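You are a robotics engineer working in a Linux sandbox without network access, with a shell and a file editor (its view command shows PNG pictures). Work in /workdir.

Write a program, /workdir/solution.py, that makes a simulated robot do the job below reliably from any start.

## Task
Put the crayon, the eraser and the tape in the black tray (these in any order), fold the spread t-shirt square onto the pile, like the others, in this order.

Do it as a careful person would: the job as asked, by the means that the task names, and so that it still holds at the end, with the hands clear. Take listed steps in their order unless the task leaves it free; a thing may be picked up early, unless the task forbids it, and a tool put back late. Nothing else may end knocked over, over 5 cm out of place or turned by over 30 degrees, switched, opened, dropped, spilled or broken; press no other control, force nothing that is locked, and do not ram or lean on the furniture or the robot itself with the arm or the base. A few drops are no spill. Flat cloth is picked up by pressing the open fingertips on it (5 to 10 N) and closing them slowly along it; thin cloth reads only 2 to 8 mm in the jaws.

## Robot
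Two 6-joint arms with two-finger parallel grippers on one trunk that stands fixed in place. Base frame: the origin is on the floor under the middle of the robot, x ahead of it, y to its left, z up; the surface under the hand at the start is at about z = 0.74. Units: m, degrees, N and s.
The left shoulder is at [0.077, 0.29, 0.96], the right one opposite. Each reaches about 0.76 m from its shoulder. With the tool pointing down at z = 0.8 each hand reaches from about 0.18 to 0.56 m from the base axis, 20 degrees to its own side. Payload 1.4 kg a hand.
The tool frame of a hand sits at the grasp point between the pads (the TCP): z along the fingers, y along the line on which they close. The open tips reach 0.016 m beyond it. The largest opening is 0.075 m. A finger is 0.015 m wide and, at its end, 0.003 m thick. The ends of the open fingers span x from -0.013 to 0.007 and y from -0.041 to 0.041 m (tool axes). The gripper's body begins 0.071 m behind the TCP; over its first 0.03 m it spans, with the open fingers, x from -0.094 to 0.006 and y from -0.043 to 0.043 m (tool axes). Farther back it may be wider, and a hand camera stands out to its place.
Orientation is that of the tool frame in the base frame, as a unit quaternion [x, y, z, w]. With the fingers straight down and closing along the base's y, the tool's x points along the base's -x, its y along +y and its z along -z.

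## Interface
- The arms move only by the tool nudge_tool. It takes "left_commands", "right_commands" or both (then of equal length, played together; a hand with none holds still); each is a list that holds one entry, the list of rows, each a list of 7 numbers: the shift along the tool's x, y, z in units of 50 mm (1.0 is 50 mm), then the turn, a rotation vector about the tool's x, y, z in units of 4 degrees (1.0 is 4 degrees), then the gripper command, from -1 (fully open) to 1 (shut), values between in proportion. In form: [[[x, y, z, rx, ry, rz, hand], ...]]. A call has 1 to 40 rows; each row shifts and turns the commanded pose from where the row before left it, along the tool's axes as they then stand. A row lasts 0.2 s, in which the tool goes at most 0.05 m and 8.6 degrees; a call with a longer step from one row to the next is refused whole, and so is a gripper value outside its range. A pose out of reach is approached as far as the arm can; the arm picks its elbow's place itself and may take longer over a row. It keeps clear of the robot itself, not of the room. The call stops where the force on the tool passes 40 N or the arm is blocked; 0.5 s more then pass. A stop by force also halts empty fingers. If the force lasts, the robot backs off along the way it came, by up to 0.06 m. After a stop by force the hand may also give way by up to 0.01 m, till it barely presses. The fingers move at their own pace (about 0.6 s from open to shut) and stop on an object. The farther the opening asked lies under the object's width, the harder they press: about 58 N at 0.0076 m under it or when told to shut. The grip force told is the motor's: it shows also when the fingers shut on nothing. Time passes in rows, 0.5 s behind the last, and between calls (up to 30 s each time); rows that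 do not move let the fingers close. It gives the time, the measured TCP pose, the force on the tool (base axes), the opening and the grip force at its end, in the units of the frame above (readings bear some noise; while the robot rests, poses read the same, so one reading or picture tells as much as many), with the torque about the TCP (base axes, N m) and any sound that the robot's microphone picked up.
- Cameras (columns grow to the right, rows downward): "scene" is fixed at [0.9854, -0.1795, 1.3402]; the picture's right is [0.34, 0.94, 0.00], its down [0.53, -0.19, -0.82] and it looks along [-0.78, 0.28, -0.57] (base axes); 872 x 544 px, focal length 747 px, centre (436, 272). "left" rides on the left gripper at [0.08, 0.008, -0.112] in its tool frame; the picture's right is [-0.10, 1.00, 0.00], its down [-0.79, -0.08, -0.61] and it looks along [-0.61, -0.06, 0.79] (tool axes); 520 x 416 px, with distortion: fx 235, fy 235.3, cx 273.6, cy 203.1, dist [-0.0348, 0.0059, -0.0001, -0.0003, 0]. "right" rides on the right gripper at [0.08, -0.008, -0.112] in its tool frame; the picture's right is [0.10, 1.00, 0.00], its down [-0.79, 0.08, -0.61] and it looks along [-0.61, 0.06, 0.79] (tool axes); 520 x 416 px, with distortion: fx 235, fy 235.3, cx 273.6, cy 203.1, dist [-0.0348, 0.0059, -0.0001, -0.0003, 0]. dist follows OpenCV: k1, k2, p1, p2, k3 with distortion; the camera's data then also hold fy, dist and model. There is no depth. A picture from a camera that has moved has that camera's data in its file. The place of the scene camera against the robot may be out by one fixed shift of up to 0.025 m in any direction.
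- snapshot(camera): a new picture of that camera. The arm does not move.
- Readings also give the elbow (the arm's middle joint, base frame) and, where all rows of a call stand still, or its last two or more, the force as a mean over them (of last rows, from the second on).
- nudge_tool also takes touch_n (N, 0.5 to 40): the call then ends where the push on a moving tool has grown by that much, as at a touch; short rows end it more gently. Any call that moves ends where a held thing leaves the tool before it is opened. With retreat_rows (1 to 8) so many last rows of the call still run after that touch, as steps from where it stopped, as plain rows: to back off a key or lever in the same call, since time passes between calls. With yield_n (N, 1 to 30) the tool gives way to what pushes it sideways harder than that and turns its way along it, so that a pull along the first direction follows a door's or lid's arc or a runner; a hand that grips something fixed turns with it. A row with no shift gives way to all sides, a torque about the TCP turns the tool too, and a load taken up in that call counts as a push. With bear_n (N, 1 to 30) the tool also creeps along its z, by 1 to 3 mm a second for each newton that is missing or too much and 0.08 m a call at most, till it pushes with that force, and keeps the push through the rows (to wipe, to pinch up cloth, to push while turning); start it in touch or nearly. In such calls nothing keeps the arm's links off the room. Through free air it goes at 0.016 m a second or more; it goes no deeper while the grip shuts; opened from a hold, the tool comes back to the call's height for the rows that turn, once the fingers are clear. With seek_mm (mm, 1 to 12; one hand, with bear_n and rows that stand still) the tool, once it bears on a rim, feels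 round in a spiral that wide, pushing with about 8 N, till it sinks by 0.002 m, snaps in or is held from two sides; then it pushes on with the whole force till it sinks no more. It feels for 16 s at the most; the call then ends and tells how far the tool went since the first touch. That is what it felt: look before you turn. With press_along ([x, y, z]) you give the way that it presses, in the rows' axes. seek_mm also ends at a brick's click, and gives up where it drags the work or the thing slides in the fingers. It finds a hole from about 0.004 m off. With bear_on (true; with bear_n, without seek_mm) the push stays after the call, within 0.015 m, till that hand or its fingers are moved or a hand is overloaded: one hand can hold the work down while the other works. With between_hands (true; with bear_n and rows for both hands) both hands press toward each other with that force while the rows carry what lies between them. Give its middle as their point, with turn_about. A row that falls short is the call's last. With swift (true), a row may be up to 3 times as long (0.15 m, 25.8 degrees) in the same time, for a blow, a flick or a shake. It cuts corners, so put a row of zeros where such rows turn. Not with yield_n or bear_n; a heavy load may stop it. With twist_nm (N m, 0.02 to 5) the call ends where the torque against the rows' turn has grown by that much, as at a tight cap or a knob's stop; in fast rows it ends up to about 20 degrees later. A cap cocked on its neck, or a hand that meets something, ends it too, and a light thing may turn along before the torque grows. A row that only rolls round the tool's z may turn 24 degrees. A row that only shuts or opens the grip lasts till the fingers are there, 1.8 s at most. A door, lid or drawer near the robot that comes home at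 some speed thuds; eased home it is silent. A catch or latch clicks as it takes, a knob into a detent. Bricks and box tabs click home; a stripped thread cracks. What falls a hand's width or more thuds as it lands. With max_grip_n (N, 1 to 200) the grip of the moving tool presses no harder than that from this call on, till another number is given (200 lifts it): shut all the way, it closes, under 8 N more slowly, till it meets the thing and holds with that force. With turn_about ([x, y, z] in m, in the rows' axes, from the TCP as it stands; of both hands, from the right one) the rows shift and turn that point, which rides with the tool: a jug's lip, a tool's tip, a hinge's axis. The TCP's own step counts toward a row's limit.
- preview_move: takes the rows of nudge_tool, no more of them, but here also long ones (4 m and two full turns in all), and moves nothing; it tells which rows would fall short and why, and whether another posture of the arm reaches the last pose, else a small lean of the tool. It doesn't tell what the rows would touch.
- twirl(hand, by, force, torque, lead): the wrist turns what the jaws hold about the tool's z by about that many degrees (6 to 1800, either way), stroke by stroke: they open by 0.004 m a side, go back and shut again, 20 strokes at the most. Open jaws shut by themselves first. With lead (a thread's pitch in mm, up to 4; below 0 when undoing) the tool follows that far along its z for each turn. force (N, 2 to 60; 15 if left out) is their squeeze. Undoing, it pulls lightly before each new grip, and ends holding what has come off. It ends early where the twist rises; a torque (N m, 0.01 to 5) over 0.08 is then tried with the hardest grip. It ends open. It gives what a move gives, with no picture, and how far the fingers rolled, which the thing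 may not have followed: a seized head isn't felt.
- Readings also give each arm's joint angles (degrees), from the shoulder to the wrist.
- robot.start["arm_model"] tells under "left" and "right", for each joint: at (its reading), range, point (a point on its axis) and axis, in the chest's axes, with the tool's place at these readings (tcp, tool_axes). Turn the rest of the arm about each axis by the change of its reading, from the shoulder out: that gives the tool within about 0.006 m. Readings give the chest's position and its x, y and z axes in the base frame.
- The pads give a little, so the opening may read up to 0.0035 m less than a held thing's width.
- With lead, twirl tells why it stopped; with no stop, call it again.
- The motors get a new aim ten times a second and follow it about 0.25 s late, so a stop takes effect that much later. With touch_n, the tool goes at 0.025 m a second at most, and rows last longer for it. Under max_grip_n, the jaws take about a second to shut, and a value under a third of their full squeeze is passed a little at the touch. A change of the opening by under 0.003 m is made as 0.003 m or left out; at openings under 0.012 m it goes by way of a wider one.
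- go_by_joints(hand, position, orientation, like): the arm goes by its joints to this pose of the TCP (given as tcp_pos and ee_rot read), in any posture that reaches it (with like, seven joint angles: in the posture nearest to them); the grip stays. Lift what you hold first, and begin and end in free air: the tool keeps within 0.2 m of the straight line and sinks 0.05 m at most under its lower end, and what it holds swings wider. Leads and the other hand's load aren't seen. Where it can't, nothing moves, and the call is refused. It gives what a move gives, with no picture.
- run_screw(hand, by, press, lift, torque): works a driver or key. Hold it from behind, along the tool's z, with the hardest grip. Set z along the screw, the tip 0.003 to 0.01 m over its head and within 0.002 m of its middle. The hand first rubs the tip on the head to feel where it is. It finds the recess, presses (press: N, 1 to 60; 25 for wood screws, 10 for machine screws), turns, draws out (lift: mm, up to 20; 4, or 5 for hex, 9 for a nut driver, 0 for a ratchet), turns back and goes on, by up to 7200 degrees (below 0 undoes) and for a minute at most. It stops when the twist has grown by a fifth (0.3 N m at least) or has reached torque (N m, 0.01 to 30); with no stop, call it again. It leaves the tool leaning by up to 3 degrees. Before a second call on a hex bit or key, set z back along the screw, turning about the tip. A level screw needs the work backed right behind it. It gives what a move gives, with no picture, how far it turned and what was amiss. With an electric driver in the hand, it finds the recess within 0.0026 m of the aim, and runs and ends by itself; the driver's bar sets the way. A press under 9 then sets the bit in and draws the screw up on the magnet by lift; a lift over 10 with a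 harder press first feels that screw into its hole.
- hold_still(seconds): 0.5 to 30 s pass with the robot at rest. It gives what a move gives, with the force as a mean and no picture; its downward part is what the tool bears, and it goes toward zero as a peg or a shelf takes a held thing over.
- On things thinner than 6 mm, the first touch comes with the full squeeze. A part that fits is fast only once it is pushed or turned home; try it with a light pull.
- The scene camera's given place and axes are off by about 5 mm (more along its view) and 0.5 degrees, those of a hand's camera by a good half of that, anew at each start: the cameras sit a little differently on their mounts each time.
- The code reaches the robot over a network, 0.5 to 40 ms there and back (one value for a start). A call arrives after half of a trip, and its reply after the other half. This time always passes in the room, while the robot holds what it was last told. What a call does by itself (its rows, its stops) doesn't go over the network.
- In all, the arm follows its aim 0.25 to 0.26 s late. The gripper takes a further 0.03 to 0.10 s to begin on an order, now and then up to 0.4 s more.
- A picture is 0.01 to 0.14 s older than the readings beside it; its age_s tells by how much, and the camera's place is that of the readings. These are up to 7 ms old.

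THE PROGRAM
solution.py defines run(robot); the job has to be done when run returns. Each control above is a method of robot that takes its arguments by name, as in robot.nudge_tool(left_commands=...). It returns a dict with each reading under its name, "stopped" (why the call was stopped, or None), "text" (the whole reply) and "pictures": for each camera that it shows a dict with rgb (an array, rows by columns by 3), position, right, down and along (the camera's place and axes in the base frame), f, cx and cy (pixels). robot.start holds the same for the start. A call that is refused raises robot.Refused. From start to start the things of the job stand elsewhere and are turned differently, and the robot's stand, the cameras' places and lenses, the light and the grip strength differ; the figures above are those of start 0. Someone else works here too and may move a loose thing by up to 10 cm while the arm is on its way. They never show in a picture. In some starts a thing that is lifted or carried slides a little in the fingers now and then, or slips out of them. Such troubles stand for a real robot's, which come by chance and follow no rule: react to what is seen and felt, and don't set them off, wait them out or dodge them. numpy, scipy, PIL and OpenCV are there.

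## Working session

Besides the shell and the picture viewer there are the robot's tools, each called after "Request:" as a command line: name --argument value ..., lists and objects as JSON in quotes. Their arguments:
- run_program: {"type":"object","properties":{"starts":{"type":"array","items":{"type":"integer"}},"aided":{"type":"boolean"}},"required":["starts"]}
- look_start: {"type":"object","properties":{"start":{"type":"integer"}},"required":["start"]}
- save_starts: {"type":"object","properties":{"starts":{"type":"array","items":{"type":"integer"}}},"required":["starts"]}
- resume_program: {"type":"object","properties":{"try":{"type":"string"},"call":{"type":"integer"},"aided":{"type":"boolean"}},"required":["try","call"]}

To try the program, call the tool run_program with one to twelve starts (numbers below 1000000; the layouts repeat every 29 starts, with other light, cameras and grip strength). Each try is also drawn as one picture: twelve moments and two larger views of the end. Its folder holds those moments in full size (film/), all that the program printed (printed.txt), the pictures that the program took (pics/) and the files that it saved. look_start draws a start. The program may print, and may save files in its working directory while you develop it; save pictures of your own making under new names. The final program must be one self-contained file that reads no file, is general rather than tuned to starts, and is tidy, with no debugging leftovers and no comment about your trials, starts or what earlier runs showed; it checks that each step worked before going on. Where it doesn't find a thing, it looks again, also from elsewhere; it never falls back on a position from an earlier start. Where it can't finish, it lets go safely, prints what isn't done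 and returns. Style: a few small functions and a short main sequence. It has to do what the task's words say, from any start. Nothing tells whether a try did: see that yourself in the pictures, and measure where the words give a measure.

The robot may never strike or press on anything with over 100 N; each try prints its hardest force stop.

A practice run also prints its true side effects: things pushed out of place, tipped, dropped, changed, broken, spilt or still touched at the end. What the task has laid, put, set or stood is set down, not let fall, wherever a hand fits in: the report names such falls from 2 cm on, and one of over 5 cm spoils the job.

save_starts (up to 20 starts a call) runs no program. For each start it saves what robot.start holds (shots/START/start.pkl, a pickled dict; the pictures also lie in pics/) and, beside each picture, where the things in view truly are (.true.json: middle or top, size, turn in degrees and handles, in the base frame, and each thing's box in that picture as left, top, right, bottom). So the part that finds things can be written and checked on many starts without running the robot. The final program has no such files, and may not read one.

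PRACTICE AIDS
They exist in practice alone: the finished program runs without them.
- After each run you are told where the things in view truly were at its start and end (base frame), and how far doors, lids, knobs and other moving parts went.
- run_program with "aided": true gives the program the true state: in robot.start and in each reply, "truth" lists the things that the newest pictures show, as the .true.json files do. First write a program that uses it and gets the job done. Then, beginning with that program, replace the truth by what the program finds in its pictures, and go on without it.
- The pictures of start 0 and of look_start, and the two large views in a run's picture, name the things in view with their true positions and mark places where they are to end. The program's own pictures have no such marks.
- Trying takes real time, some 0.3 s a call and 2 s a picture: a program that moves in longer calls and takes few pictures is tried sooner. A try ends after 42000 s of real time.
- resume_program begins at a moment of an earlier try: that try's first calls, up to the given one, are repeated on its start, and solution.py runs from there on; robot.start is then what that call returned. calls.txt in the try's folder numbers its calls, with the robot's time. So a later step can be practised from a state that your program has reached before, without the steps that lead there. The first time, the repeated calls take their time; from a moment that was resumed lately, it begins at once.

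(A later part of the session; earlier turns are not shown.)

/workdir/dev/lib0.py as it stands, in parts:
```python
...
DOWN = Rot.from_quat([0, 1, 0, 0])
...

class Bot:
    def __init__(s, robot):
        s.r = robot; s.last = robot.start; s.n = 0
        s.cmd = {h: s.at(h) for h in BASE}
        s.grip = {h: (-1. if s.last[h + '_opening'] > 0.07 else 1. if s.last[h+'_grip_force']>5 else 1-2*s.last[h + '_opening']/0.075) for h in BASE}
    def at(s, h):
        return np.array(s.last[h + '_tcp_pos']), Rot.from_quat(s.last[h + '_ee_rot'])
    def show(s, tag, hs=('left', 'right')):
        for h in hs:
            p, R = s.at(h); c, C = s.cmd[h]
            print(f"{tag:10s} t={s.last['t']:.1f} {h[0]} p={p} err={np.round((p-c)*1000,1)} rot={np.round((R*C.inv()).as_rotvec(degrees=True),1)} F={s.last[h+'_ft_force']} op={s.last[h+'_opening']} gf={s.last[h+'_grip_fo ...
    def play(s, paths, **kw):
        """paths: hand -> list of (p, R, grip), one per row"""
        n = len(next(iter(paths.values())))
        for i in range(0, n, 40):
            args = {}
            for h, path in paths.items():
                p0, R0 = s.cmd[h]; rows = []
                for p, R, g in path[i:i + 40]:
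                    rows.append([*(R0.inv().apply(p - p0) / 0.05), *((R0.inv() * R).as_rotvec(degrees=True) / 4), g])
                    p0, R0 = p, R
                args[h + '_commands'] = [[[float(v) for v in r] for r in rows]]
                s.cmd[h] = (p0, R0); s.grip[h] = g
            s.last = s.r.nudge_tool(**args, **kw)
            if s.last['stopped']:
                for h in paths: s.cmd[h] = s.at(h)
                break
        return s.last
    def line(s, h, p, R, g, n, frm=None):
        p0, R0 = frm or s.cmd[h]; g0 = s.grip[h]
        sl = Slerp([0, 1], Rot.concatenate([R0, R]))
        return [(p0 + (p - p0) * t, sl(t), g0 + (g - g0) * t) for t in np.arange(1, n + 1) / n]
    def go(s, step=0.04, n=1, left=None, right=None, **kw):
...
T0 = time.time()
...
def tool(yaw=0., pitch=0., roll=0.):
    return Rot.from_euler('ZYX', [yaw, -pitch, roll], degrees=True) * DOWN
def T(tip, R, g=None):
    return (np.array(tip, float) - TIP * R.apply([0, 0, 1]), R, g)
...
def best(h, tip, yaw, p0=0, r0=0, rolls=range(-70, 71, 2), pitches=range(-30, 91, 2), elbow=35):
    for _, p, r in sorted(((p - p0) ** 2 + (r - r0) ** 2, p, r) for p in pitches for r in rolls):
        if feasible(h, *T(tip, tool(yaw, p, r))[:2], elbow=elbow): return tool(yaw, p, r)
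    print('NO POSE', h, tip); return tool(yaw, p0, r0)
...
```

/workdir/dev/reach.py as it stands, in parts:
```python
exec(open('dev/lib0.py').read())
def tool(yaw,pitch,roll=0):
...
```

Request:
run_program --starts '[28,20,9]' --aided true

```text
start 28: the program ran to its end; ended at 22 s after 27 calls; force stops 1, the hardest at 43 N; side effects: none; picture: runs/005_start28/film.png
truly, at the start (base frame, m): crayon middle [0.349, 0.055, 0.748], turned -115.0 degrees; black tray top [0.608, 0.173, 0.744], turned -91.0 degrees; eraser middle [0.465, 0.046, 0.748], turned -84.0 degrees; tape middle [0.533, 0.052, 0.749], turned -93.0 degrees; orange t-shirt middle [0.504, -0.22, 0.742], its own corners (two of the hem, then the upper outer ends) [[0.244, -0.038, 0.742], [0.244, -0.402, 0.743], [0.631, -0.495, 0.743], [0.631, 0.054, 0.743]], the middle of its top edge [0.728, -0.22, 0.742], 100% lying open; tray middle [0.608, 0.173, 0.754], turned -91.0 degrees
truly, at the end (base frame, m): crayon middle [0.349, 0.055, 0.748], turned -115.0 degrees; black tray top [0.608, 0.173, 0.744], turned -91.0 degrees; eraser middle [0.465, 0.046, 0.748], turned -84.0 degrees; tape middle [0.533, 0.052, 0.749], turned -93.0 degrees; orange t-shirt middle [0.504, -0.221, 0.742], its own corners (two of the hem, then the upper outer ends) [[0.246, -0.038, 0.742], [0.244, -0.403, 0.743], [0.631, -0.495, 0.742], [0.63, 0.052, 0.742]], the middle of its top edge [0.727, -0.221, 0.742], 100% lying open; folded orange t-shirt middle [0.382, -0.536, 0.771], turned -89.0 degrees; folded orange t-shirt middle [0.379, -0.533, 0.75], turned -91.0 degrees
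0.742], [0.244, -0.403, 0.743], [0.631, -0.495, 0.743], [0.63, 0.052, 0.742]], 'lies_open': 1.0, 'neck': [0.727, -0.221, 0.742]}
down       t=18.6 l p=[ 0.1984 -0.1888  0.9404] err=[ -18.7 -158.4  163.8] rot=[-21.5   1.1   6.1] F=[-3.8, 7.6, -1.8] op=0.0 gf=39.4 stop= wall=201
down       t=18.6 r p=[ 0.5939 -0.2644  0.9368] err=[ -29.7 -176.8  161.6] rot=[-1.   5.7  0.8] F=[-8.1, -1.6, -1.9] op=0.0 gf=38.9 stop= wall=201
   TRUTH {'centre': [0.504, -0.221, 0.742], 'top_z': 0.747, 'own_corners': [[0.246, -0.038, 0.742], [0.244, -0.403, 0.743], [0.631, -0.495, 0.742], [0.63, 0.052, 0.742]], 'lies_open': 1.0, 'neck': [0.727, -0.221, 0.742]}
   TRUTH {'centre': [0.504, -0.221, 0.742], 'corners': [[0.244, -0.403, 0.743], [0.631, -0.495, 0.742], [0.63, 0.052, 0.742], [0.246, -0.038, 0.742]], 'top_z': 0.747, 'own_corners': [[0.246, -0.038, 0.742], [0.244, -0.403, 0.743], [0.631, -0.495, 0.742], [0.63, 0.052, 0.742]], 'lies_open': 1.0, 'neck': [0.727, -0.221, 0.742]}
   TRUTH {'centre': [0.504, -0.221, 0.742], 'corners': [[0.244, -0.403, 0.743], [0.631, -0.495, 0.742], [0.63, 0.052, 0.742], [0.246, -0.038, 0.742]], 'top_z': 0.747, 'own_corners': [[0.246, -0.038, 0.742], [0.244, -0.403, 0.743], [0.631, -0.495, 0.742], [0.63, 0.052, 0.742]], 'lies_open': 1.0, 'neck': [0.727, -0.221, 0.742]}
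away       t=21.7 l p=[ 0.2214 -0.0879  0.9695] err=[ -78.6 -237.9  -10.5] rot=[-18.5  12.5  17.3] F=[3.9, -4.3, 1.9] op=0.0529 gf=0.0 stop= wall=217
away       t=21.7 r p=[ 0.4835 -0.3547  1.0275] err=[153.5 -54.7  27.5] rot=[ -0.3 -13.4 -15.5] F=[4.9, -0.4, 0.7] op=0.0527 gf=0.1 stop= wall=217
   TRUTH {'centre': [0.504, -0.221, 0.742], 'top_z': 0.747, 'own_corners': [[0.246, -0.038, 0.742], [0.244, -0.403, 0.743], [0.631, -0.495, 0.742], [0.63, 0.052, 0.742]], 'lies_open': 1.0, 'neck': [0.727, -0.221, 0.742]}
   TRUTH {'centre': [0.504, -0.221, 0.742], 'corners': [[0.244, -0.403, 0.743], [0.631, -0.495, 0.742], [0.63, 0.052, 0.742], [0.246, -0.038, 0.742]], 'top_z': 0.747, 'own_corners': [[0.246, -0.038, 0.742], [0.244, -0.403, 0.743], [0.631, -0.495, 0.742], [0.63, 0.052, 0.742]], 'lies_open': 1.0, 'neck': [0.727, -0.221, 0.742]}
   TRUTH {'centre': [0.504, -0.221, 0.742], 'corners': [[0.244, -0.403, 0.743], [0.631, -0.495, 0.742], [0.63, 0.052, 0.742], [0.246, -0.038, 0.742]], 'top_z': 0.747, 'own_corners': [[0.246, -0.038, 0.742], [0.244, -0.403, 0.743], [0.631, -0.495, 0.742], [0.63, 0.052, 0.742]], 'lies_open': 1.0, 'neck': [0.727, -0.221, 0.742]}
wall 1798641379.2863038

start 20: the program ran to its end; ended at 25 s after 27 calls; force stops 0; side effects: crew tee is still touched; picture: runs/005_start20/film.png
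truly, at the start (base frame, m): crayon middle [0.274, 0.14, 0.748], turned 82.0 degrees; black tray top [0.513, 0.259, 0.744], turned -111.0 degrees; eraser middle [0.347, 0.131, 0.748], turned -61.0 degrees; tape middle [0.259, 0.25, 0.749], turned 102.0 degrees; orange t-shirt middle [0.454, -0.12, 0.742], its own corners (two of the hem, then the upper outer ends) [[0.194, 0.062, 0.742], [0.194, -0.302, 0.743], [0.581, -0.395, 0.743], [0.581, 0.154, 0.743]], the middle of its top edge [0.678, -0.12, 0.742], 100% lying open; tray middle [0.513, 0.259, 0.754], turned -111.0 degrees; folded orange t-shirt middle [0.332, -0.436, 0.771], turned -89.0 degrees; folded orange t-shirt middle [0.329, -0.433, 0.75], turned -91.0 degrees
truly, at the end (base frame, m): crayon middle [0.274, 0.14, 0.748], turned 82.0 degrees; black tray top [0.513, 0.259, 0.744], turned -111.0 degrees; eraser middle [0.347, 0.131, 0.748], turned -61.0 degrees; tape middle [0.259, 0.25, 0.749], turned 102.0 degrees; orange t-shirt middle [0.247, -0.134, 0.761], its own corners (two of the hem, then the upper outer ends) [[0.162, -0.199, 0.824], [0.139, -0.182, 0.737], [0.349, -0.293, 0.741], [0.156, -0.069, 0.741]], the middle of its top edge [0.37, -0.013, 0.742], 36% lying open; folded orange t-shirt middle [0.332, -0.436, 0.771], turned -89.0 degrees; folded orange t-shirt middle [0.329, -0.433, 0.75], turned -91.0 degrees
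44, -0.175, 0.963], [0.139, -0.147, 0.759], [0.349, -0.293, 0.741], [0.156, -0.069, 0.741]], 'lies_open': 0.35, 'neck': [0.37, -0.013, 0.742]}
down       t=21.4 l p=[ 0.1846 -0.1612  1.019 ] err=[ -18.5 -130.8  242.4] rot=[-23.4   3.4   6.9] F=[-0.9, -0.7, 0.5] op=0.0034 gf=14.4 stop= wall=691
down       t=21.4 r p=[ 0.59   -0.2376  1.0357] err=[ -20.  -150.   260.3] rot=[-1.1 -7.6 -0. ] F=[-4.7, -1.1, -0.8] op=0.0 gf=45.3 stop= wall=691
   TRUTH {'centre': [0.243, -0.13, 0.797], 'top_z': 1.017, 'own_corners': [[0.146, -0.16, 0.95], [0.139, -0.18, 0.743], [0.349, -0.293, 0.741], [0.156, -0.069, 0.741]], 'lies_open': 0.34, 'neck': [0.37, -0.013, 0.742]}
   TRUTH {'centre': [0.243, -0.13, 0.797], 'corners': [[0.34, -0.3, 0.742], [0.41, -0.059, 0.742], [0.304, 0.037, 0.741], [0.135, -0.17, 0.755]], 'top_z': 1.017, 'own_corners': [[0.146, -0.16, 0.95], [0.139, -0.18, 0.743], [0.349, -0.293, 0.741], [0.156, -0.069, 0.741]], 'lies_open': 0.34, 'neck': [0.37, -0.013, 0.742]}
   TRUTH {'centre': [0.243, -0.13, 0.797], 'corners': [[0.34, -0.3, 0.742], [0.41, -0.059, 0.742], [0.304, 0.037, 0.741], [0.135, -0.17, 0.754]], 'top_z': 1.017, 'own_corners': [[0.146, -0.16, 0.95], [0.139, -0.18, 0.743], [0.349, -0.293, 0.741], [0.156, -0.069, 0.741]], 'lies_open': 0.35, 'neck': [0.37, -0.013, 0.742]}
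away       t=24.9 l p=[ 0.2138 -0.0693  1.0632] err=[ -86.2 -219.3   83.2] rot=[-19.6  16.   19.3] F=[3.2, -5.0, 2.1] op=0.0483 gf=0.1 stop= wall=784
away       t=24.9 r p=[ 0.486  -0.2994  1.1156] err=[156.    0.6 115.6] rot=[  2.3 -28.6 -19. ] F=[4.4, 1.4, 3.8] op=0.0479 gf=0.0 stop= wall=784
   TRUTH {'centre': [0.247, -0.134, 0.761], 'top_z': 0.843, 'own_corners': [[0.162, -0.199, 0.824], [0.139, -0.182, 0.737], [0.349, -0.293, 0.741], [0.156, -0.069, 0.741]], 'lies_open': 0.36, 'neck': [0.37, -0.013, 0.742]}
   TRUTH {'centre': [0.247, -0.134, 0.761], 'corners': [[0.34, -0.3, 0.742], [0.41, -0.059, 0.742], [0.304, 0.037, 0.741], [0.129, -0.17, 0.749]], 'top_z': 0.843, 'own_corners': [[0.162, -0.199, 0.824], [0.139, -0.182, 0.737], [0.349, -0.293, 0.741], [0.156, -0.069, 0.741]], 'lies_open': 0.36, 'neck': [0.37, -0.013, 0.742]}
   TRUTH {'centre': [0.247, -0.134, 0.761], 'corners': [[0.34, -0.3, 0.742], [0.41, -0.059, 0.742], [0.304, 0.037, 0.741], [0.129, -0.17, 0.749]], 'top_z': 0.843, 'own_corners': [[0.162, -0.199, 0.824], [0.139, -0.182, 0.737], [0.349, -0.293, 0.741], [0.156, -0.069, 0.741]], 'lies_open': 0.36, 'neck': [0.37, -0.013, 0.742]}
wall 1798641940.6700485

start 9: the program ran to its end; ended at 23 s after 27 calls; force stops 1, the hardest at 40 N; side effects: none; picture: runs/005_start9/film.png
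truly, at the start (base frame, m): crayon middle [0.402, 0.01, 0.748], turned -95.0 degrees; black tray top [0.565, 0.18, 0.744], turned -104.0 degrees; eraser middle [0.344, 0.108, 0.748], turned -92.0 degrees; tape middle [0.472, 0.018, 0.749], turned -65.0 degrees; orange t-shirt middle [0.554, -0.22, 0.742], its own corners (two of the hem, then the upper outer ends) [[0.294, -0.038, 0.742], [0.294, -0.402, 0.743], [0.681, -0.495, 0.743], [0.681, 0.054, 0.743]], the middle of its top edge [0.778, -0.22, 0.742], 100% lying open; tray middle [0.565, 0.18, 0.754], turned -104.0 degrees
truly, at the end (base frame, m): crayon middle [0.402, 0.01, 0.748], turned -95.0 degrees; black tray top [0.565, 0.18, 0.744], turned -104.0 degrees; eraser middle [0.344, 0.108, 0.748], turned -92.0 degrees; tape middle [0.472, 0.018, 0.749], turned -65.0 degrees; orange t-shirt middle [0.618, -0.22, 0.744], its own corners (two of the hem, then the upper outer ends) [[0.356, -0.069, 0.742], [0.408, -0.427, 0.742], [0.713, -0.466, 0.741], [0.692, 0.049, 0.741]], the middle of its top edge [0.82, -0.205, 0.742], 92% lying open; folded orange t-shirt middle [0.432, -0.536, 0.771], turned -89.0 degrees; tray middle [0.565, 0.18, 0.754], turned -104.0 degrees; folded orange t-shirt middle [0.429, -0.533, 0.75], turned -91.0 degrees
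0.0035  0.8317] err=[0. 0. 0.] rot=[0. 0. 0.] F=[2.2, -3.7, -1.1] op=0.0 gf=38.9 stop=stopped in row 5 (right hand): the force on the tool passed its limit at 40 N (the readings are from after the wall=342
down       t=18.0 r p=[ 0.6979 -0.2499  0.7564] err=[0. 0. 0.] rot=[0. 0. 0.] F=[1.4, -0.1, 5.4] op=0.0 gf=38.7 stop=stopped in row 5 (right hand): the force on the tool passed its limit at 40 N (the readings are from after the wall=342
   TRUTH {'centre': [0.619, -0.219, 0.745], 'top_z': 0.771, 'own_corners': [[0.356, -0.069, 0.742], [0.408, -0.427, 0.742], [0.713, -0.465, 0.741], [0.692, 0.049, 0.741]], 'lies_open': 0.92, 'neck': [0.819, -0.204, 0.742]}
   TRUTH {'centre': [0.619, -0.219, 0.745], 'corners': [[0.408, -0.427, 0.742], [0.787, -0.38, 0.741], [0.692, 0.049, 0.741], [0.356, -0.069, 0.742]], 'top_z': 0.771, 'own_corners': [[0.356, -0.069, 0.742], [0.408, -0.427, 0.742], [0.713, -0.465, 0.741], [0.692, 0.049, 0.741]], 'lies_open': 0.92, 'neck': [0.819, -0.204, 0.742]}
   TRUTH {'centre': [0.619, -0.219, 0.745], 'corners': [[0.408, -0.427, 0.742], [0.787, -0.38, 0.741], [0.692, 0.049, 0.741], [0.356, -0.069, 0.742]], 'top_z': 0.771, 'own_corners': [[0.356, -0.069, 0.742], [0.408, -0.427, 0.742], [0.713, -0.465, 0.741], [0.692, 0.049, 0.741]], 'lies_open': 0.92, 'neck': [0.819, -0.204, 0.742]}
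away       t=22.6 l p=[0.3017 0.1491 0.9801] err=[ 1.7 -0.9  0.1] rot=[-0.1  0.   0.2] F=[2.6, -1.3, 0.1] op=0.075 gf=0.1 stop= wall=440
away       t=22.6 r p=[ 0.3525 -0.3036  1.0062] err=[22.5 -3.6  6.2] rot=[ 0.8  3.9 -0.4] F=[6.3, 1.2, 2.0] op=0.075 gf=0.1 stop= wall=440
   TRUTH {'centre': [0.618, -0.22, 0.744], 'top_z': 0.77, 'own_corners': [[0.356, -0.069, 0.742], [0.408, -0.427, 0.742], [0.713, -0.466, 0.741], [0.692, 0.049, 0.741]], 'lies_open': 0.92, 'neck': [0.82, -0.205, 0.742]}
   TRUTH {'centre': [0.618, -0.22, 0.744], 'corners': [[0.408, -0.427, 0.742], [0.787, -0.38, 0.741], [0.692, 0.049, 0.741], [0.356, -0.069, 0.742]], 'top_z': 0.77, 'own_corners': [[0.356, -0.069, 0.742], [0.408, -0.427, 0.742], [0.713, -0.466, 0.741], [0.692, 0.049, 0.741]], 'lies_open': 0.92, 'neck': [0.82, -0.205, 0.742]}
   TRUTH {'centre': [0.618, -0.22, 0.744], 'corners': [[0.408, -0.427, 0.742], [0.787, -0.38, 0.741], [0.692, 0.049, 0.741], [0.356, -0.069, 0.742]], 'top_z': 0.77, 'own_corners': [[0.356, -0.069, 0.742], [0.408, -0.427, 0.742], [0.713, -0.466, 0.741], [0.692, 0.049, 0.741]], 'lies_open': 0.92, 'neck': [0.82, -0.205, 0.742]}
wall 1798641602.6804774
```

```bash
cd /workdir; for s in 28 20 9; do echo == $s; grep -v TRUTH runs/005_start$s/printed.txt | cut -c1-250 | head -24; done
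```

```text
== 28
wall 1798641157.176123
0.244 -0.22 0.03
over       t=1.8 l p=[ 0.2834 -0.0283  0.8678] err=[14.4 84.2 48.8] rot=[-0.5  0.  -0.3] F=[-2.3, 2.4, 0.8] op=0.045 gf=0.1 stop= wall=5
over       t=1.8 r p=[ 0.4982 -0.1147  0.9061] err=[-106.2  -22.2   45.5] rot=[ 0.3  9.7 -0.2] F=[-6.3, -2.7, -1.1] op=0.045 gf=0.1 stop= wall=5
low        t=3.0 l p=[ 0.2838 -0.0292  0.8676] err=[14.8 83.3 98.6] rot=[-0.3  0.1 -0.1] F=[-2.5, 2.5, -0.1] op=0.0301 gf=0.1 stop= wall=8
touch      t=3.8 l p=[ 0.2838 -0.0292  0.8676] err=[ 14.8  83.3 128.6] rot=[-0.3  0.1 -0.1] F=[-1.4, 3.2, -1.0] op=0.0301 gf=0.1 stop= wall=10
close      t=5.1 l p=[ 0.2837 -0.0283  0.8644] err=[ 14.7  84.2 125.4] rot=[-0.2  0.2 -0.1] F=[1.5, -0.7, 0.2] op=0.0 gf=39.5 stop= wall=13
pull       t=6.6 l p=[ 0.2356 -0.0057  0.9771] err=[ 15.6  84.6 123.4] rot=[-0.1  0.2 -0.3] F=[0.8, 0.6, -1.8] op=0.0 gf=39.1 stop= wall=20
shoulder [ 0.694  -0.1125  0.757 ] -1.2722218725854067e-14 [ -0. -44.   0.]
low        t=8.4 r p=[ 0.5652 -0.1348  0.8   ] err=[-120.5  -22.3   34.4] rot=[ 0.3  9.7 -0.1] F=[0.6, 0.9, 0.9] op=0.0301 gf=0.0 stop= wall=26
touch      t=10.3 r p=[ 0.5599 -0.1353  0.7694] err=[-125.8  -22.8   33.8] rot=[0.4 9.4 0. ] F=[-1.3, -0.1, 1.0] op=0.0301 gf=0.1 stop= wall=32
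close      t=12.0 r p=[ 0.5592 -0.136   0.7613] err=[-126.5  -23.5   25.7] rot=[ 0.1  9.4 -0.1] F=[1.4, 0.1, 0.9] op=0.0 gf=39.0 stop= wall=36
hang       t=13.2 l p=[ 0.2325 -0.002   1.043 ] err=[  22.    70.2 -100.9] rot=[ 29.7 -13.6   2.2] F=[-2.1, 2.4, -1.9] op=0.0 gf=39.7 stop= wall=44
hang       t=13.2 r p=[ 0.5572 -0.143   0.8592] err=[ -55.1   -6.5 -281.1] rot=[ 1.6 24.4  6.2] F=[3.2, 0.5, -2.3] op=0.0 gf=39.0 stop= wall=44
turn       t=16.4 l p=[ 0.2578 -0.06    0.8321] err=[0. 0. 0.] rot=[0. 0. 0.] F=[0.7, -0.4, -2.3] op=0.0 gf=39.6 stop=stopped in row 9 (right hand): the force on the tool passed its limit at 43 N (the readings are from after the wall=165
turn       t=16.4 r p=[ 0.5082 -0.2663  0.7549] err=[0. 0. 0.] rot=[0. 0. 0.] F=[-3.0, 0.4, 4.8] op=0.0 gf=38.8 stop=stopped in row 9 (right hand): the force on the tool passed its limit at 43 N (the readings are from after the wall=165
down       t=18.6 l p=[ 0.1984 -0.1888  0.9404] err=[ -18.7 -158.4  163.8] rot=[-21.5   1.1   6.1] F=[-3.8, 7.6, -1.8] op=0.0 gf=39.4 stop= wall=201
down       t=18.6 r p=[ 0.5939 -0.2644  0.9368] err=[ -29.7 -176.8  161.6] rot=[-1.   5.7  0.8] F=[-8.1, -1.6, -1.9] op=0.0 gf=38.9 stop= wall=201
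away       t=21.7 l p=[ 0.2214 -0.0879  0.9695] err=[ -78.6 -237.9  -10.5] rot=[-18.5  12.5  17.3] F=[3.9, -4.3, 1.9] op=0.0529 gf=0.0 stop= wall=217
away       t=21.7 r p=[ 0.4835 -0.3547  1.0275] err=[153.5 -54.7  27.5] rot=[ -0.3 -13.4 -15.5] F=[4.9, -0.4, 0.7] op=0.0527 gf=0.1 stop= wall=217
wall 1798641379.2863038
== 20
wall 1798641150.7118664
0.194 -0.12 0.04
over       t=2.8 l p=[ 0.2235 -0.0104  0.8195] err=[1.4 2.1 0.9] rot=[ 0.1 -0.2 -0. ] F=[-2.0, 2.9, 1.3] op=0.0399 gf=0.1 stop= wall=8
over       t=2.8 r p=[0.5998 0.0079 0.8594] err=[-2.5  0.4  0.2] rot=[ 0.1  0.7 -0.1] F=[-6.5, -4.3, 0.3] op=0.0399 gf=0.0 stop= wall=8
low        t=3.7 l p=[ 0.2227 -0.0121  0.769 ] err=[0.6 0.4 0.4] rot=[ 0.1 -0.3 -0.1] F=[-1.5, 2.4, 2.0] op=0.0399 gf=0.0 stop= wall=11
touch      t=5.0 l p=[ 0.2225 -0.0118  0.7609] err=[0. 0. 0.] rot=[0. 0. 0.] F=[0.4, -2.2, 0.5] op=0.0399 gf=0.0 stop=stopped in row 4 (left hand): the force on the tool changed by as much as was asked; the commanded pose now li wall=39
close      t=11.6 l p=[ 0.2207 -0.0127  0.7593] err=[-1.8 -0.9 -1.6] rot=[-0.3  0.9  0.3] F=[3.0, -0.2, 8.8] op=0.0038 gf=15.9 stop= wall=409
pull       t=12.9 l p=[ 0.222  -0.0081  0.8402] err=[ -1.1  -2.8 -13.1] rot=[-0.4  0.1  0.5] F=[1.9, -3.2, -2.5] op=0.0038 gf=15.9 stop= wall=464
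shoulder [ 0.6206 -0.006   0.757 ] 2.3801121597476356 [  2.3801 -38.       0.    ]
low        t=13.8 r p=[0.6015 0.0092 0.8599] err=[-11.7  15.5  93.4] rot=[ 0.5 -1.6 -2.3] F=[-6.8, -4.8, -0.4] op=0.0399 gf=0.0 stop= wall=490
touch      t=14.7 r p=[0.6015 0.009  0.8587] err=[0. 0. 0.] rot=[0. 0. 0.] F=[2.2, 1.7, 0.7] op=0.0399 gf=0.0 stop=stopped in row 2 (right hand): the force on the tool changed by as much as was asked; the commanded pose now l wall=515
close      t=16.0 r p=[0.6007 0.008  0.8553] err=[-0.8 -1.  -3.4] rot=[-0.2  0.2 -0.1] F=[4.2, 2.8, -0.4] op=0.0 gf=45.4 stop= wall=554
hang       t=18.8 l p=[ 0.1967 -0.072   1.1283] err=[  0.2   0.5 -15.8] rot=[ 0.2 -0.6  0.5] F=[-0.1, 1.1, -2.9] op=0.0034 gf=14.4 stop= wall=626
hang       t=18.8 r p=[ 0.5975 -0.135   1.1366] err=[-1.   1.5 -4. ] rot=[ 0.2  0.1 -0.1] F=[-6.4, -2.1, -4.1] op=0.0 gf=45.3 stop= wall=626
turn       t=20.6 l p=[ 0.1806 -0.176   1.0318] err=[ 7. 61. 52.] rot=[ 2.9 -0.4 -0.7] F=[-3.5, 5.7, -2.7] op=0.0034 gf=15.2 stop= wall=669
turn       t=20.6 r p=[ 0.589  -0.241   1.0378] err=[ 8.2 59.6 57. ] rot=[ -2.  -11.8  -0.3] F=[1.8, 0.1, 1.3] op=0.0 gf=45.0 stop= wall=669
down       t=21.4 l p=[ 0.1846 -0.1612  1.019 ] err=[ -18.5 -130.8  242.4] rot=[-23.4   3.4   6.9] F=[-0.9, -0.7, 0.5] op=0.0034 gf=14.4 stop= wall=691
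down       t=21.4 r p=[ 0.59   -0.2376  1.0357] err=[ -20.  -150.   260.3] rot=[-1.1 -7.6 -0. ] F=[-4.7, -1.1, -0.8] op=0.0 gf=45.3 stop= wall=691
away       t=24.9 l p=[ 0.2138 -0.0693  1.0632] err=[ -86.2 -219.3   83.2] rot=[-19.6  16.   19.3] F=[3.2, -5.0, 2.1] op=0.0483 gf=0.1 stop= wall=784
away       t=24.9 r p=[ 0.486  -0.2994  1.1156] err=[156.    0.6 115.6] rot=[  2.3 -28.6 -19. ] F=[4.4, 1.4, 3.8] op=0.0479 gf=0.0 stop= wall=784
wall 1798641940.6700485
== 9
wall 1798641158.1664054
0.294 -0.22 0.022
over       t=2.0 l p=[ 0.3166 -0.0385  0.8777] err=[-2.4 74.  58.7] rot=[-0.1 -0.2 -0.5] F=[-2.8, 4.0, -0.1] op=0.0341 gf=0.1 stop= wall=5
over       t=2.0 r p=[ 0.5346 -0.1048  0.8975] err=[-69.8 -12.3  36.9] rot=[ 0.6  6.6 -0.2] F=[-6.9, -3.1, -1.5] op=0.0341 gf=0.1 stop= wall=5
low        t=2.7 l p=[ 0.3174 -0.0386  0.856 ] err=[-1.6 73.9 87. ] rot=[-0.3 -0.5 -0.1] F=[-0.5, 0.2, 2.6] op=0.022 gf=0.0 stop= wall=7
touch      t=3.4 l p=[ 0.3173 -0.0385  0.8559] err=[ -1.7  74.  116.9] rot=[-0.2 -0.3 -0.1] F=[-0.5, 0.6, 2.0] op=0.022 gf=0.1 stop= wall=9
close      t=4.7 l p=[ 0.317  -0.0381  0.8543] err=[ -2.   74.4 115.3] rot=[ 0.  -0.1 -0.1] F=[2.3, -1.7, 1.4] op=0.0 gf=38.4 stop= wall=12
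pull       t=6.5 l p=[ 0.2177 -0.0012  0.9682] err=[ -2.3  74.1 114.5] rot=[ 0.  -0.1 -0.3] F=[3.1, -3.3, 0.6] op=0.0 gf=38.9 stop= wall=19
shoulder [ 0.744  -0.1125  0.757 ] -1.2722218725854067e-14 [ -0. -58.   0.]
low        t=8.4 r p=[ 0.6547 -0.1246  0.7866] err=[-79.1 -12.1  23.2] rot=[ 0.3  6.6 -0.1] F=[-1.0, -0.5, 1.8] op=0.0221 gf=0.1 stop= wall=26
touch      t=10.6 r p=[ 0.6523 -0.1238  0.7595] err=[0. 0. 0.] rot=[0. 0. 0.] F=[0.9, 0.6, -0.4] op=0.0221 gf=0.1 stop=stopped in row 7 (right hand): the force on the tool changed by as much as was asked; the commanded pose now l wall=78
close      t=12.9 r p=[ 0.6607 -0.1222  0.756 ] err=[ 8.4  1.6 -3.5] rot=[ 0.6 -2.7 -0.2] F=[-4.7, -1.3, 6.9] op=0.0 gf=38.9 stop= wall=211
hang       t=14.3 l p=[0.233  0.0017 1.0659] err=[-27.4  73.  -77.2] rot=[ 29.2 -11.7   1. ] F=[2.5, -3.1, 2.5] op=0.0 gf=38.4 stop= wall=244
hang       t=14.3 r p=[ 0.6543 -0.1286  0.8795] err=[  -7.4    7.8 -259.2] rot=[ 1.1 12.7  5.4] F=[2.6, 0.9, -0.7] op=0.0 gf=38.7 stop= wall=244
turn       t=16.6 l p=[ 0.2497 -0.063   0.8439] err=[  12.2  172.6 -135. ] rot=[ 29.2 -11.9   0.5] F=[0.5, 1.5, 1.3] op=0.0 gf=38.6 stop= wall=277
turn       t=16.6 r p=[ 0.6434 -0.2779  0.7524] err=[   1.    22.4 -226.8] rot=[4.3 5.9 6.2] F=[-6.5, 3.0, 23.2] op=0.0 gf=38.5 stop= wall=277
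down       t=18.0 l p=[ 0.2613 -0.0035  0.8317] err=[0. 0. 0.] rot=[0. 0. 0.] F=[2.2, -3.7, -1.1] op=0.0 gf=38.9 stop=stopped in row 5 (right hand): the force on the tool passed its limit at 40 N (the readings are from after the wall=342
down       t=18.0 r p=[ 0.6979 -0.2499  0.7564] err=[0. 0. 0.] rot=[0. 0. 0.] F=[1.4, -0.1, 5.4] op=0.0 gf=38.7 stop=stopped in row 5 (right hand): the force on the tool passed its limit at 40 N (the readings are from after the wall=342
away       t=22.6 l p=[0.3017 0.1491 0.9801] err=[ 1.7 -0.9  0.1] rot=[-0.1  0.   0.2] F=[2.6, -1.3, 0.1] op=0.075 gf=0.1 stop= wall=440
away       t=22.6 r p=[ 0.3525 -0.3036  1.0062] err=[22.5 -3.6  6.2] rot=[ 0.8  3.9 -0.4] F=[6.3, 1.2, 2.0] op=0.075 gf=0.1 stop= wall=440
wall 1798641602.6804774
```

View /workdir/runs/005_start20/film.png

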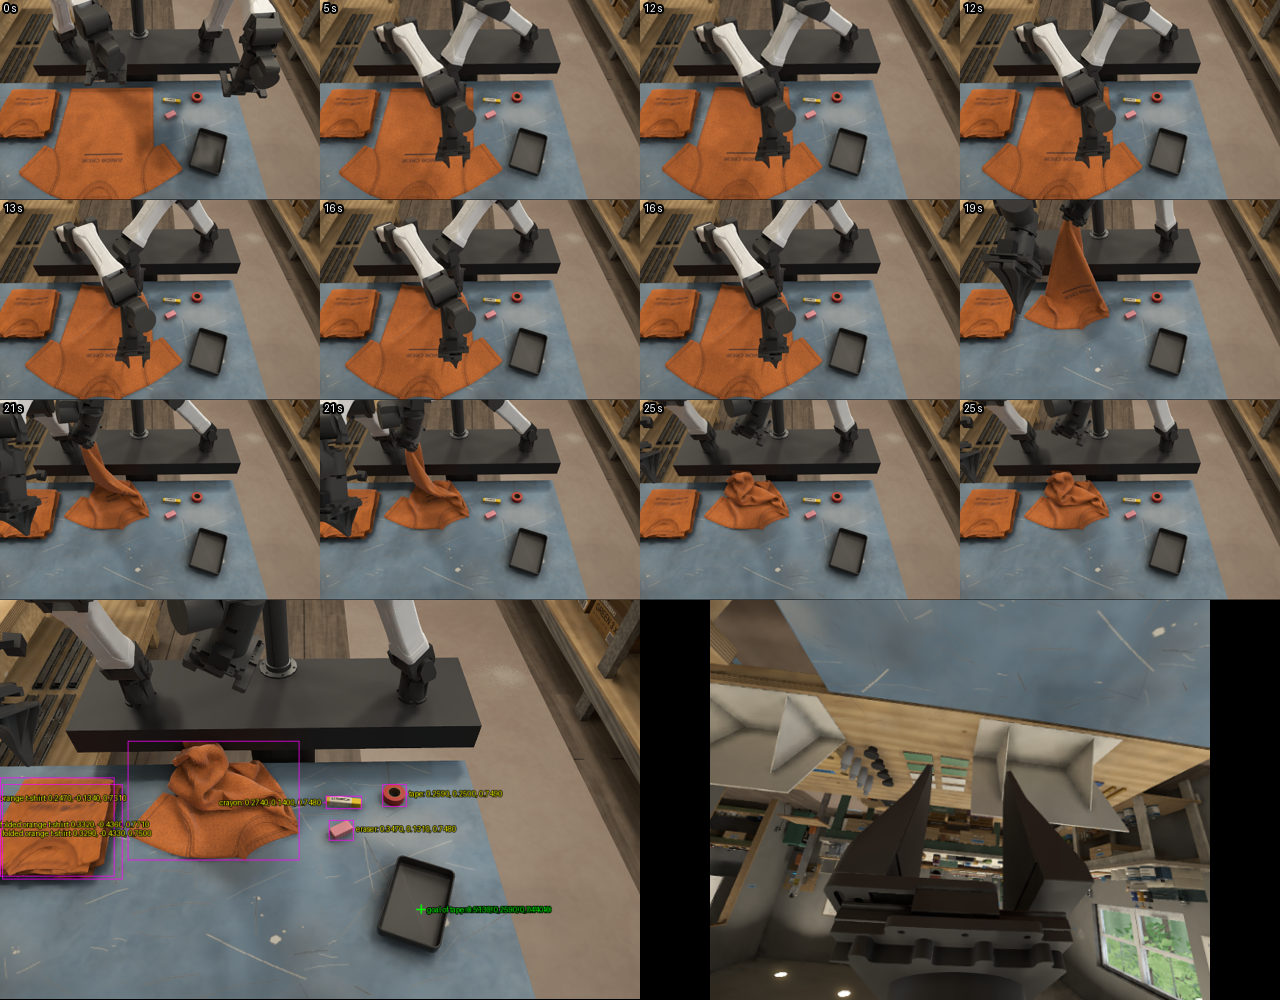

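```bash
cd /workdir; python3 - <<'E'
s=open('dev/lib0.py').read()
s=s.replace("""            if s.last['stopped']:
                for h in paths: s.cmd[h] = s.at(h)
                break
""","""            note = notes(s.last['text'])
            if note and not (kw.get('touch_n') and 'as much as was asked' in note): print('   NOTE', note[:600])
            if s.last['stopped'] or any(np.linalg.norm(s.at(h)[0] - s.cmd[h][0]) > 0.03 for h in paths):
                for h in paths: s.cmd[h] = s.at(h)
                break
""")
s=s.replace("class Bot:","""def notes(text):
    return ' | '.join(l for l in text.split('\\n') if not l.startswith(('t:', 'left_', 'right_', 'chest', 'left joints allow', 'right joints allow')))

class Bot:""")
s=s.replace("    def line(s, h","""    def preview(s, **goals):
        args = {}
        for h, (p, R, *_) in goals.items():
            p0, R0 = s.cmd[h]
            args[h + '_commands'] = [[[float(v) for v in [*(R0.inv().apply(p - p0) / 0.05), *((R0.inv() * R).as_rotvec(degrees=True) / 4), s.grip[h]]]]]
        return s.r.preview_move(**args)
    def line(s, h""")
open('dev/lib0.py','w').write(s)
E
cat > dev/e3.py <<'E'
def run(robot):
    b = Bot(robot)
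    hx, cy = .244, -.22
    hem = np.array([hx + .025, cy + .1075, 0.85]); sh = np.array([0.61, cy + .13, 0.85])
    g = dict(left=T(hem, tool()), right=T(sh, best('right', sh, 0, rolls=[0])))
    r = b.preview(**g); print(r); print(time.time() - T0)
    b.go(**g); b.show('a'); print(b.last['text'])
    b.go(right=T([0.35, -0.45, 0.95], tool())); b.show('b')
    for x in (0.22, 0.2, 0.18, 0.16):
        for p in (0, -15, -30):
            print(x, p, b.preview(left=T([x, -0.05, 0.745], tool(0, p)))['text'][:400])
    print(time.time() - T0)
E
cat dev/lib0.py dev/e3.py > solution.py
```

```text
(no output)
```

Request:
run_program --starts '[28]'

```text
start 28: the program ran to its end; ended at 5 s after 15 calls; force stops 0; side effects: none; picture: runs/006_start28/film.png
truly, at the start (base frame, m): crayon middle [0.349, 0.055, 0.748], turned -115.0 degrees; black tray top [0.608, 0.173, 0.744], turned -91.0 degrees; eraser middle [0.465, 0.046, 0.748], turned -84.0 degrees; tape middle [0.533, 0.052, 0.749], turned -93.0 degrees; orange t-shirt middle [0.504, -0.22, 0.742], its own corners (two of the hem, then the upper outer ends) [[0.244, -0.038, 0.742], [0.244, -0.402, 0.743], [0.631, -0.495, 0.743], [0.631, 0.054, 0.743]], the middle of its top edge [0.728, -0.22, 0.742], 100% lying open; tray middle [0.608, 0.173, 0.754], turned -91.0 degrees
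truly, at the end (base frame, m): crayon middle [0.349, 0.055, 0.748], turned -115.0 degrees; black tray top [0.608, 0.173, 0.744], turned -91.0 degrees; eraser middle [0.465, 0.046, 0.748], turned -84.0 degrees; tape middle [0.533, 0.052, 0.749], turned -93.0 degrees; orange t-shirt middle [0.504, -0.22, 0.742], its own corners (two of the hem, then the upper outer ends) [[0.244, -0.038, 0.742], [0.244, -0.402, 0.743], [0.631, -0.495, 0.743], [0.631, 0.054, 0.743]], the middle of its top edge [0.728, -0.22, 0.742], 100% lying open; folded orange t-shirt middle [0.382, -0.536, 0.771], turned -89.0 degrees; folded orange t-shirt middle [0.379, -0.533, 0.75], turned -91.0 degrees; tray middle [0.608, 0.173, 0.754], turned -91.0 degrees
turned by [0.0, -30.0, 0.0] degrees about the base axes)', 'right hand would fall short': 'row 1 (row 1: the arm would meet the other arm; short by 0.038 m and 3.0 degrees; another posture of the arm reaches the last pose)', 'pictures': {}}
0.6896743774414062
   NOTE left hand out of reach, approached as far as the arm can: row 8 (row 8: the arm would meet the other arm; short by 0.01 m and 0.0 degrees)
a          t=2.2 l p=[ 0.2742 -0.0776  0.8753] err=[0. 0. 0.] rot=[0. 0. 0.] F=[-2.3, 3.6, -1.0] op=0.0751 gf=0.0 stop= wall=8
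a          t=2.2 r p=[ 0.5656 -0.0983  0.8757] err=[0. 0. 0.] rot=[0. 0. 0.] F=[-7.0, -2.3, -0.6] op=0.0751 gf=0.1 stop= wall=8
t: 2.2
left_tcp_pos: [0.2742, -0.0776, 0.8753]
left_ee_rot: [0.002, 1.0, -0.004, -0.002]
left_ft_force: [-2.3, 3.6, -1.0]
left_wrist_torque: [-0.02, -0.03, -0.03]
left_opening: 0.0751
left_grip_force: 0.0
left_joint angles: [55.5, 44.9, 0.0, 66.0, 68.8, 89.6, 55.2]
left_elbow: [0.1771, 0.13, 1.1471]
left hand out of reach, approached as far as the arm can: row 8 (row 8: the arm would meet the other arm; short by 0.01 m and 0.0 degrees)
right_tcp_pos: [0.5656, -0.0983, 0.8757]
right_ee_rot: [0.004, 0.974, 0.002, 0.228]
right_ft_force: [-7.0, -2.3, -0.6]
right_wrist_torque: [-0.01, 0.06, -0.01]
right_opening: 0.0751
right_grip_force: 0.1
right_joint angles: [23.1, 52.6, 0.0, 53.2, 49.7, 99.9, 21.3]
right_elbow: [0.2712, -0.2101, 1.1199]
left joints allow a turn about the tool's z of: [0.0, -60.0]
right joints allow a turn about the tool's z of: [100.0, 0.0]
chest position: [0.0002, 0.0, 0.96]
chest axes: [[1.0, 0.0, 0.0], [0.0, 1.0, 0.0], [0.0, 0.0, 1.0]]
b          t=4.9 l p=[ 0.2742 -0.0776  0.8754] err=[0.  0.  0.1] rot=[0. 0. 0.] F=[-2.8, 3.5, -0.5] op=0.0751 gf=0.0 stop= wall=18
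b          t=4.9 r p=[ 0.3574 -0.4507  0.9614] err=[ 7.4 -0.7 -0.6] rot=[-0.5 -0.7  0.1] F=[-3.3, 1.6, -1.6] op=0.0751 gf=0.1 stop= wall=18
0.22 0 every row is in reach
0.22 -15 every row is in reach
0.22 -30 every row is in reach
0.2 0 every row is in reach
0.2 -15 every row is in reach
0.2 -30 every row is in reach
0.18 0 every row is in reach
0.18 -15 every row is in reach
0.18 -30 every row is in reach
0.16 0 left hand would fall short: row 1 (row 1: the arm would meet the robot's body; short by 0.015 m and 0.0 degrees; no clear posture reaches the last pose from here; it does with the tool turned by [0.0, 15.0, 0.0] degrees about the base axes)
0.16 -15 every row is in reach
0.16 -30 every row is in reach
21.150134563446045
```

```bash
cd /workdir
python3 - <<'E'
s=open('dev/lib0.py').read()
s=s.replace("*((R0.inv() * R).as_rotvec(degrees=True) / 4), g])","*((R0.inv() * R).as_rotvec(degrees=True) / 4), round(g, 4)])")
s=s.replace("""                for h in paths: s.cmd[h] = s.at(h)
                break
""","""                for h in paths: s.cmd[h] = s.at(h)
                break
            for h in paths:
                if np.linalg.norm(s.at(h)[0] - s.cmd[h][0]) > 0.005: s.err[h] = s.at(h)[0] - s.cmd[h][0]; s.cmd[h] = (s.at(h)[0], s.cmd[h][1])
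""")
s=s.replace("s.n = 0","s.n = 0; s.err = {}")
s=s.replace("err={np.round((p-c)*1000,1)}","err={np.round((p-c+s.err.pop(h,0))*1000,1)}")
s+='''
def preview_keys(b, keys):
    args = {}
    for h in keys[0]:
        p0, R0 = b.cmd[h]; rows = []
        for k in keys:
            p, R, _ = T(*k[h][:2])
            rows.append([float(v) for v in [*(R0.inv().apply(p - p0) / 0.05), *((R0.inv() * R).as_rotvec(degrees=True) / 4), 1]]); p0, R0 = p, R
        args[h + '_commands'] = [rows]
    import re
    t = b.r.preview_move(**args)['text']
    return ' | '.join(l[0] + ':' + '; '.join(re.findall(r'row \\d+: [^;]*; short by [\\d.]+ m', l)) if 'short' in l else 'ok' for l in t.split('\\n'))
'''
open('dev/lib0.py','w').write(s)
E
cat > dev/plan1.py <<'E'
V = 0.1075; U0, U1 = 0.025, 0.45
def strip_frame(hx, cy, phi=-8, yA=0.04):
    a = np.radians(phi); e = np.array([np.cos(a), np.sin(a), 0]); w = np.array([-e[1], e[0], 0])
    A = np.array([max(0.215, hx - 0.005), min(max(cy + 0.12, yA), cy + 0.27), 0.745])
    return A, e, w, phi
def zkey(fr, dw, z, roll=-50, span=U1 - U0 - 0.005):
    A, e, w, phi = fr
    l = A + dw * w + [0, 0, z]; r = l + span * e
    return {'left': (l, best('left', l, phi, r0=roll, pitches=[-8])), 'right': (r, best('right', r, phi, rolls=[0]))}
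E
cat > dev/e4.py <<'E'
def run(robot):
    b = Bot(robot)
    b.go(left=T([0.25, 0.1, 0.95], tool(0, 0, -30), 1), right=T([0.5, -0.3, 0.95], tool(0, 20), 1))
    for hx, cy in [(.194,-.07),(.194,-.12),(.194,-.17),(.194,-.22),(.244,-.07),(.244,-.12),(.244,-.17),(.244,-.22),(.244,-.27),(.294,-.12),(.294,-.17),(.294,-.22)]:
        fr = strip_frame(hx, cy)
        sh = np.array([min(hx + U1, 0.62), cy + V + 0.02, 0.745]); l = np.array([0.22, cy + V + 0.04, 0.745 + (hx - .15)])
        keys = [{'left': (l, tool(0, -8, -40)), 'right': (sh, best('right', sh, 0, rolls=[0]))},
                zkey(fr, -0.05, 0.39), zkey(fr, -0.14, 0.30), zkey(fr, -0.215, 0.225, -60), zkey(fr, -0.1, 0.125), zkey(fr, 0, 0.02, -30)]
        print(hx, cy, preview_keys(b, keys))
        print('      ', [(int(round(-(k['right'][1] * DOWN.inv()).as_euler('ZYX', degrees=True)[1])), int(round((k['left'][1] * DOWN.inv()).as_euler('ZYX', degrees=True)[2]))) for k in keys])
E
cat dev/lib0.py dev/plan1.py dev/e4.py > solution.py
```

```text
(no output)
```

Request:
run_program --starts '[28]'

```text
start 28: the program ran to its end; ended at 2 s after 13 calls; force stops 0; side effects: none; picture: runs/007_start28/film.png
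truly, at the start (base frame, m): crayon middle [0.349, 0.055, 0.748], turned -115.0 degrees; black tray top [0.608, 0.173, 0.744], turned -91.0 degrees; eraser middle [0.465, 0.046, 0.748], turned -84.0 degrees; tape middle [0.533, 0.052, 0.749], turned -93.0 degrees; orange t-shirt middle [0.504, -0.22, 0.742], its own corners (two of the hem, then the upper outer ends) [[0.244, -0.038, 0.742], [0.244, -0.402, 0.743], [0.631, -0.495, 0.743], [0.631, 0.054, 0.743]], the middle of its top edge [0.728, -0.22, 0.742], 100% lying open; tray middle [0.608, 0.173, 0.754], turned -91.0 degrees
truly, at the end (base frame, m): crayon middle [0.349, 0.055, 0.748], turned -115.0 degrees; black tray top [0.608, 0.173, 0.744], turned -91.0 degrees; eraser middle [0.465, 0.046, 0.748], turned -84.0 degrees; tape middle [0.533, 0.052, 0.749], turned -93.0 degrees; orange t-shirt middle [0.504, -0.22, 0.742], its own corners (two of the hem, then the upper outer ends) [[0.244, -0.038, 0.742], [0.244, -0.402, 0.743], [0.631, -0.495, 0.743], [0.631, 0.054, 0.743]], the middle of its top edge [0.728, -0.22, 0.742], 100% lying open; folded orange t-shirt middle [0.382, -0.536, 0.771], turned -89.0 degrees; folded orange t-shirt middle [0.379, -0.533, 0.75], turned -91.0 degrees; tray middle [0.608, 0.173, 0.754], turned -91.0 degrees
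0.194 -0.07 ok
       [(50, -40), (72, -50), (48, -50), (32, -60), (32, -50), (44, -30)]
0.194 -0.12 ok
       [(40, -40), (70, -50), (46, -50), (30, -60), (32, -50), (42, -30)]
0.194 -0.17 ok
       [(34, -40), (70, -50), (46, -50), (30, -60), (32, -50), (42, -30)]
0.194 -0.22 ok
       [(28, -40), (70, -50), (46, -50), (30, -60), (32, -50), (42, -30)]
0.244 -0.07 ok
       [(50, -40), (76, -50), (52, -50), (36, -60), (38, -50), (50, -30)]
0.244 -0.12 ok
       [(40, -40), (74, -50), (50, -50), (36, -60), (38, -50), (48, -30)]
0.244 -0.17 ok
       [(34, -40), (74, -50), (50, -50), (36, -60), (38, -50), (48, -30)]
0.244 -0.22 ok
       [(28, -40), (74, -50), (50, -50), (36, -60), (38, -50), (48, -30)]
0.244 -0.27 ok
       [(24, -40), (70, -50), (48, -50), (34, -60), (34, -50), (42, -30)]
0.294 -0.12 ok
       [(40, -40), (84, -50), (60, -50), (46, -60), (48, -50), (64, -30)]
0.294 -0.17 ok
       [(34, -40), (84, -50), (60, -50), (46, -60), (48, -50), (64, -30)]
0.294 -0.22 ok
       [(28, -40), (84, -50), (60, -50), (46, -60), (48, -50), (64, -30)]
```

```bash
cd /workdir; cat $(ls -d runs/* | tail -1)/printed.txt | cut -c1-330
```

```text
0.194 -0.07 ok
       [(50, -40), (72, -50), (48, -50), (32, -60), (32, -50), (44, -30)]
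0.194 -0.12 ok
       [(40, -40), (70, -50), (46, -50), (30, -60), (32, -50), (42, -30)]
0.194 -0.17 ok
       [(34, -40), (70, -50), (46, -50), (30, -60), (32, -50), (42, -30)]
0.194 -0.22 ok
       [(28, -40), (70, -50), (46, -50), (30, -60), (32, -50), (42, -30)]
0.244 -0.07 ok
       [(50, -40), (76, -50), (52, -50), (36, -60), (38, -50), (50, -30)]
0.244 -0.12 ok
       [(40, -40), (74, -50), (50, -50), (36, -60), (38, -50), (48, -30)]
0.244 -0.17 ok
       [(34, -40), (74, -50), (50, -50), (36, -60), (38, -50), (48, -30)]
0.244 -0.22 ok
       [(28, -40), (74, -50), (50, -50), (36, -60), (38, -50), (48, -30)]
0.244 -0.27 ok
       [(24, -40), (70, -50), (48, -50), (34, -60), (34, -50), (42, -30)]
0.294 -0.12 ok
       [(40, -40), (84, -50), (60, -50), (46, -60), (48, -50), (64, -30)]
0.294 -0.17 ok
       [(34, -40), (84, -50), (60, -50), (46, -60), (48, -50), (64, -30)]
0.294 -0.22 ok
       [(28, -40), (84, -50), (60, -50), (46, -60), (48, -50), (64, -30)]
```

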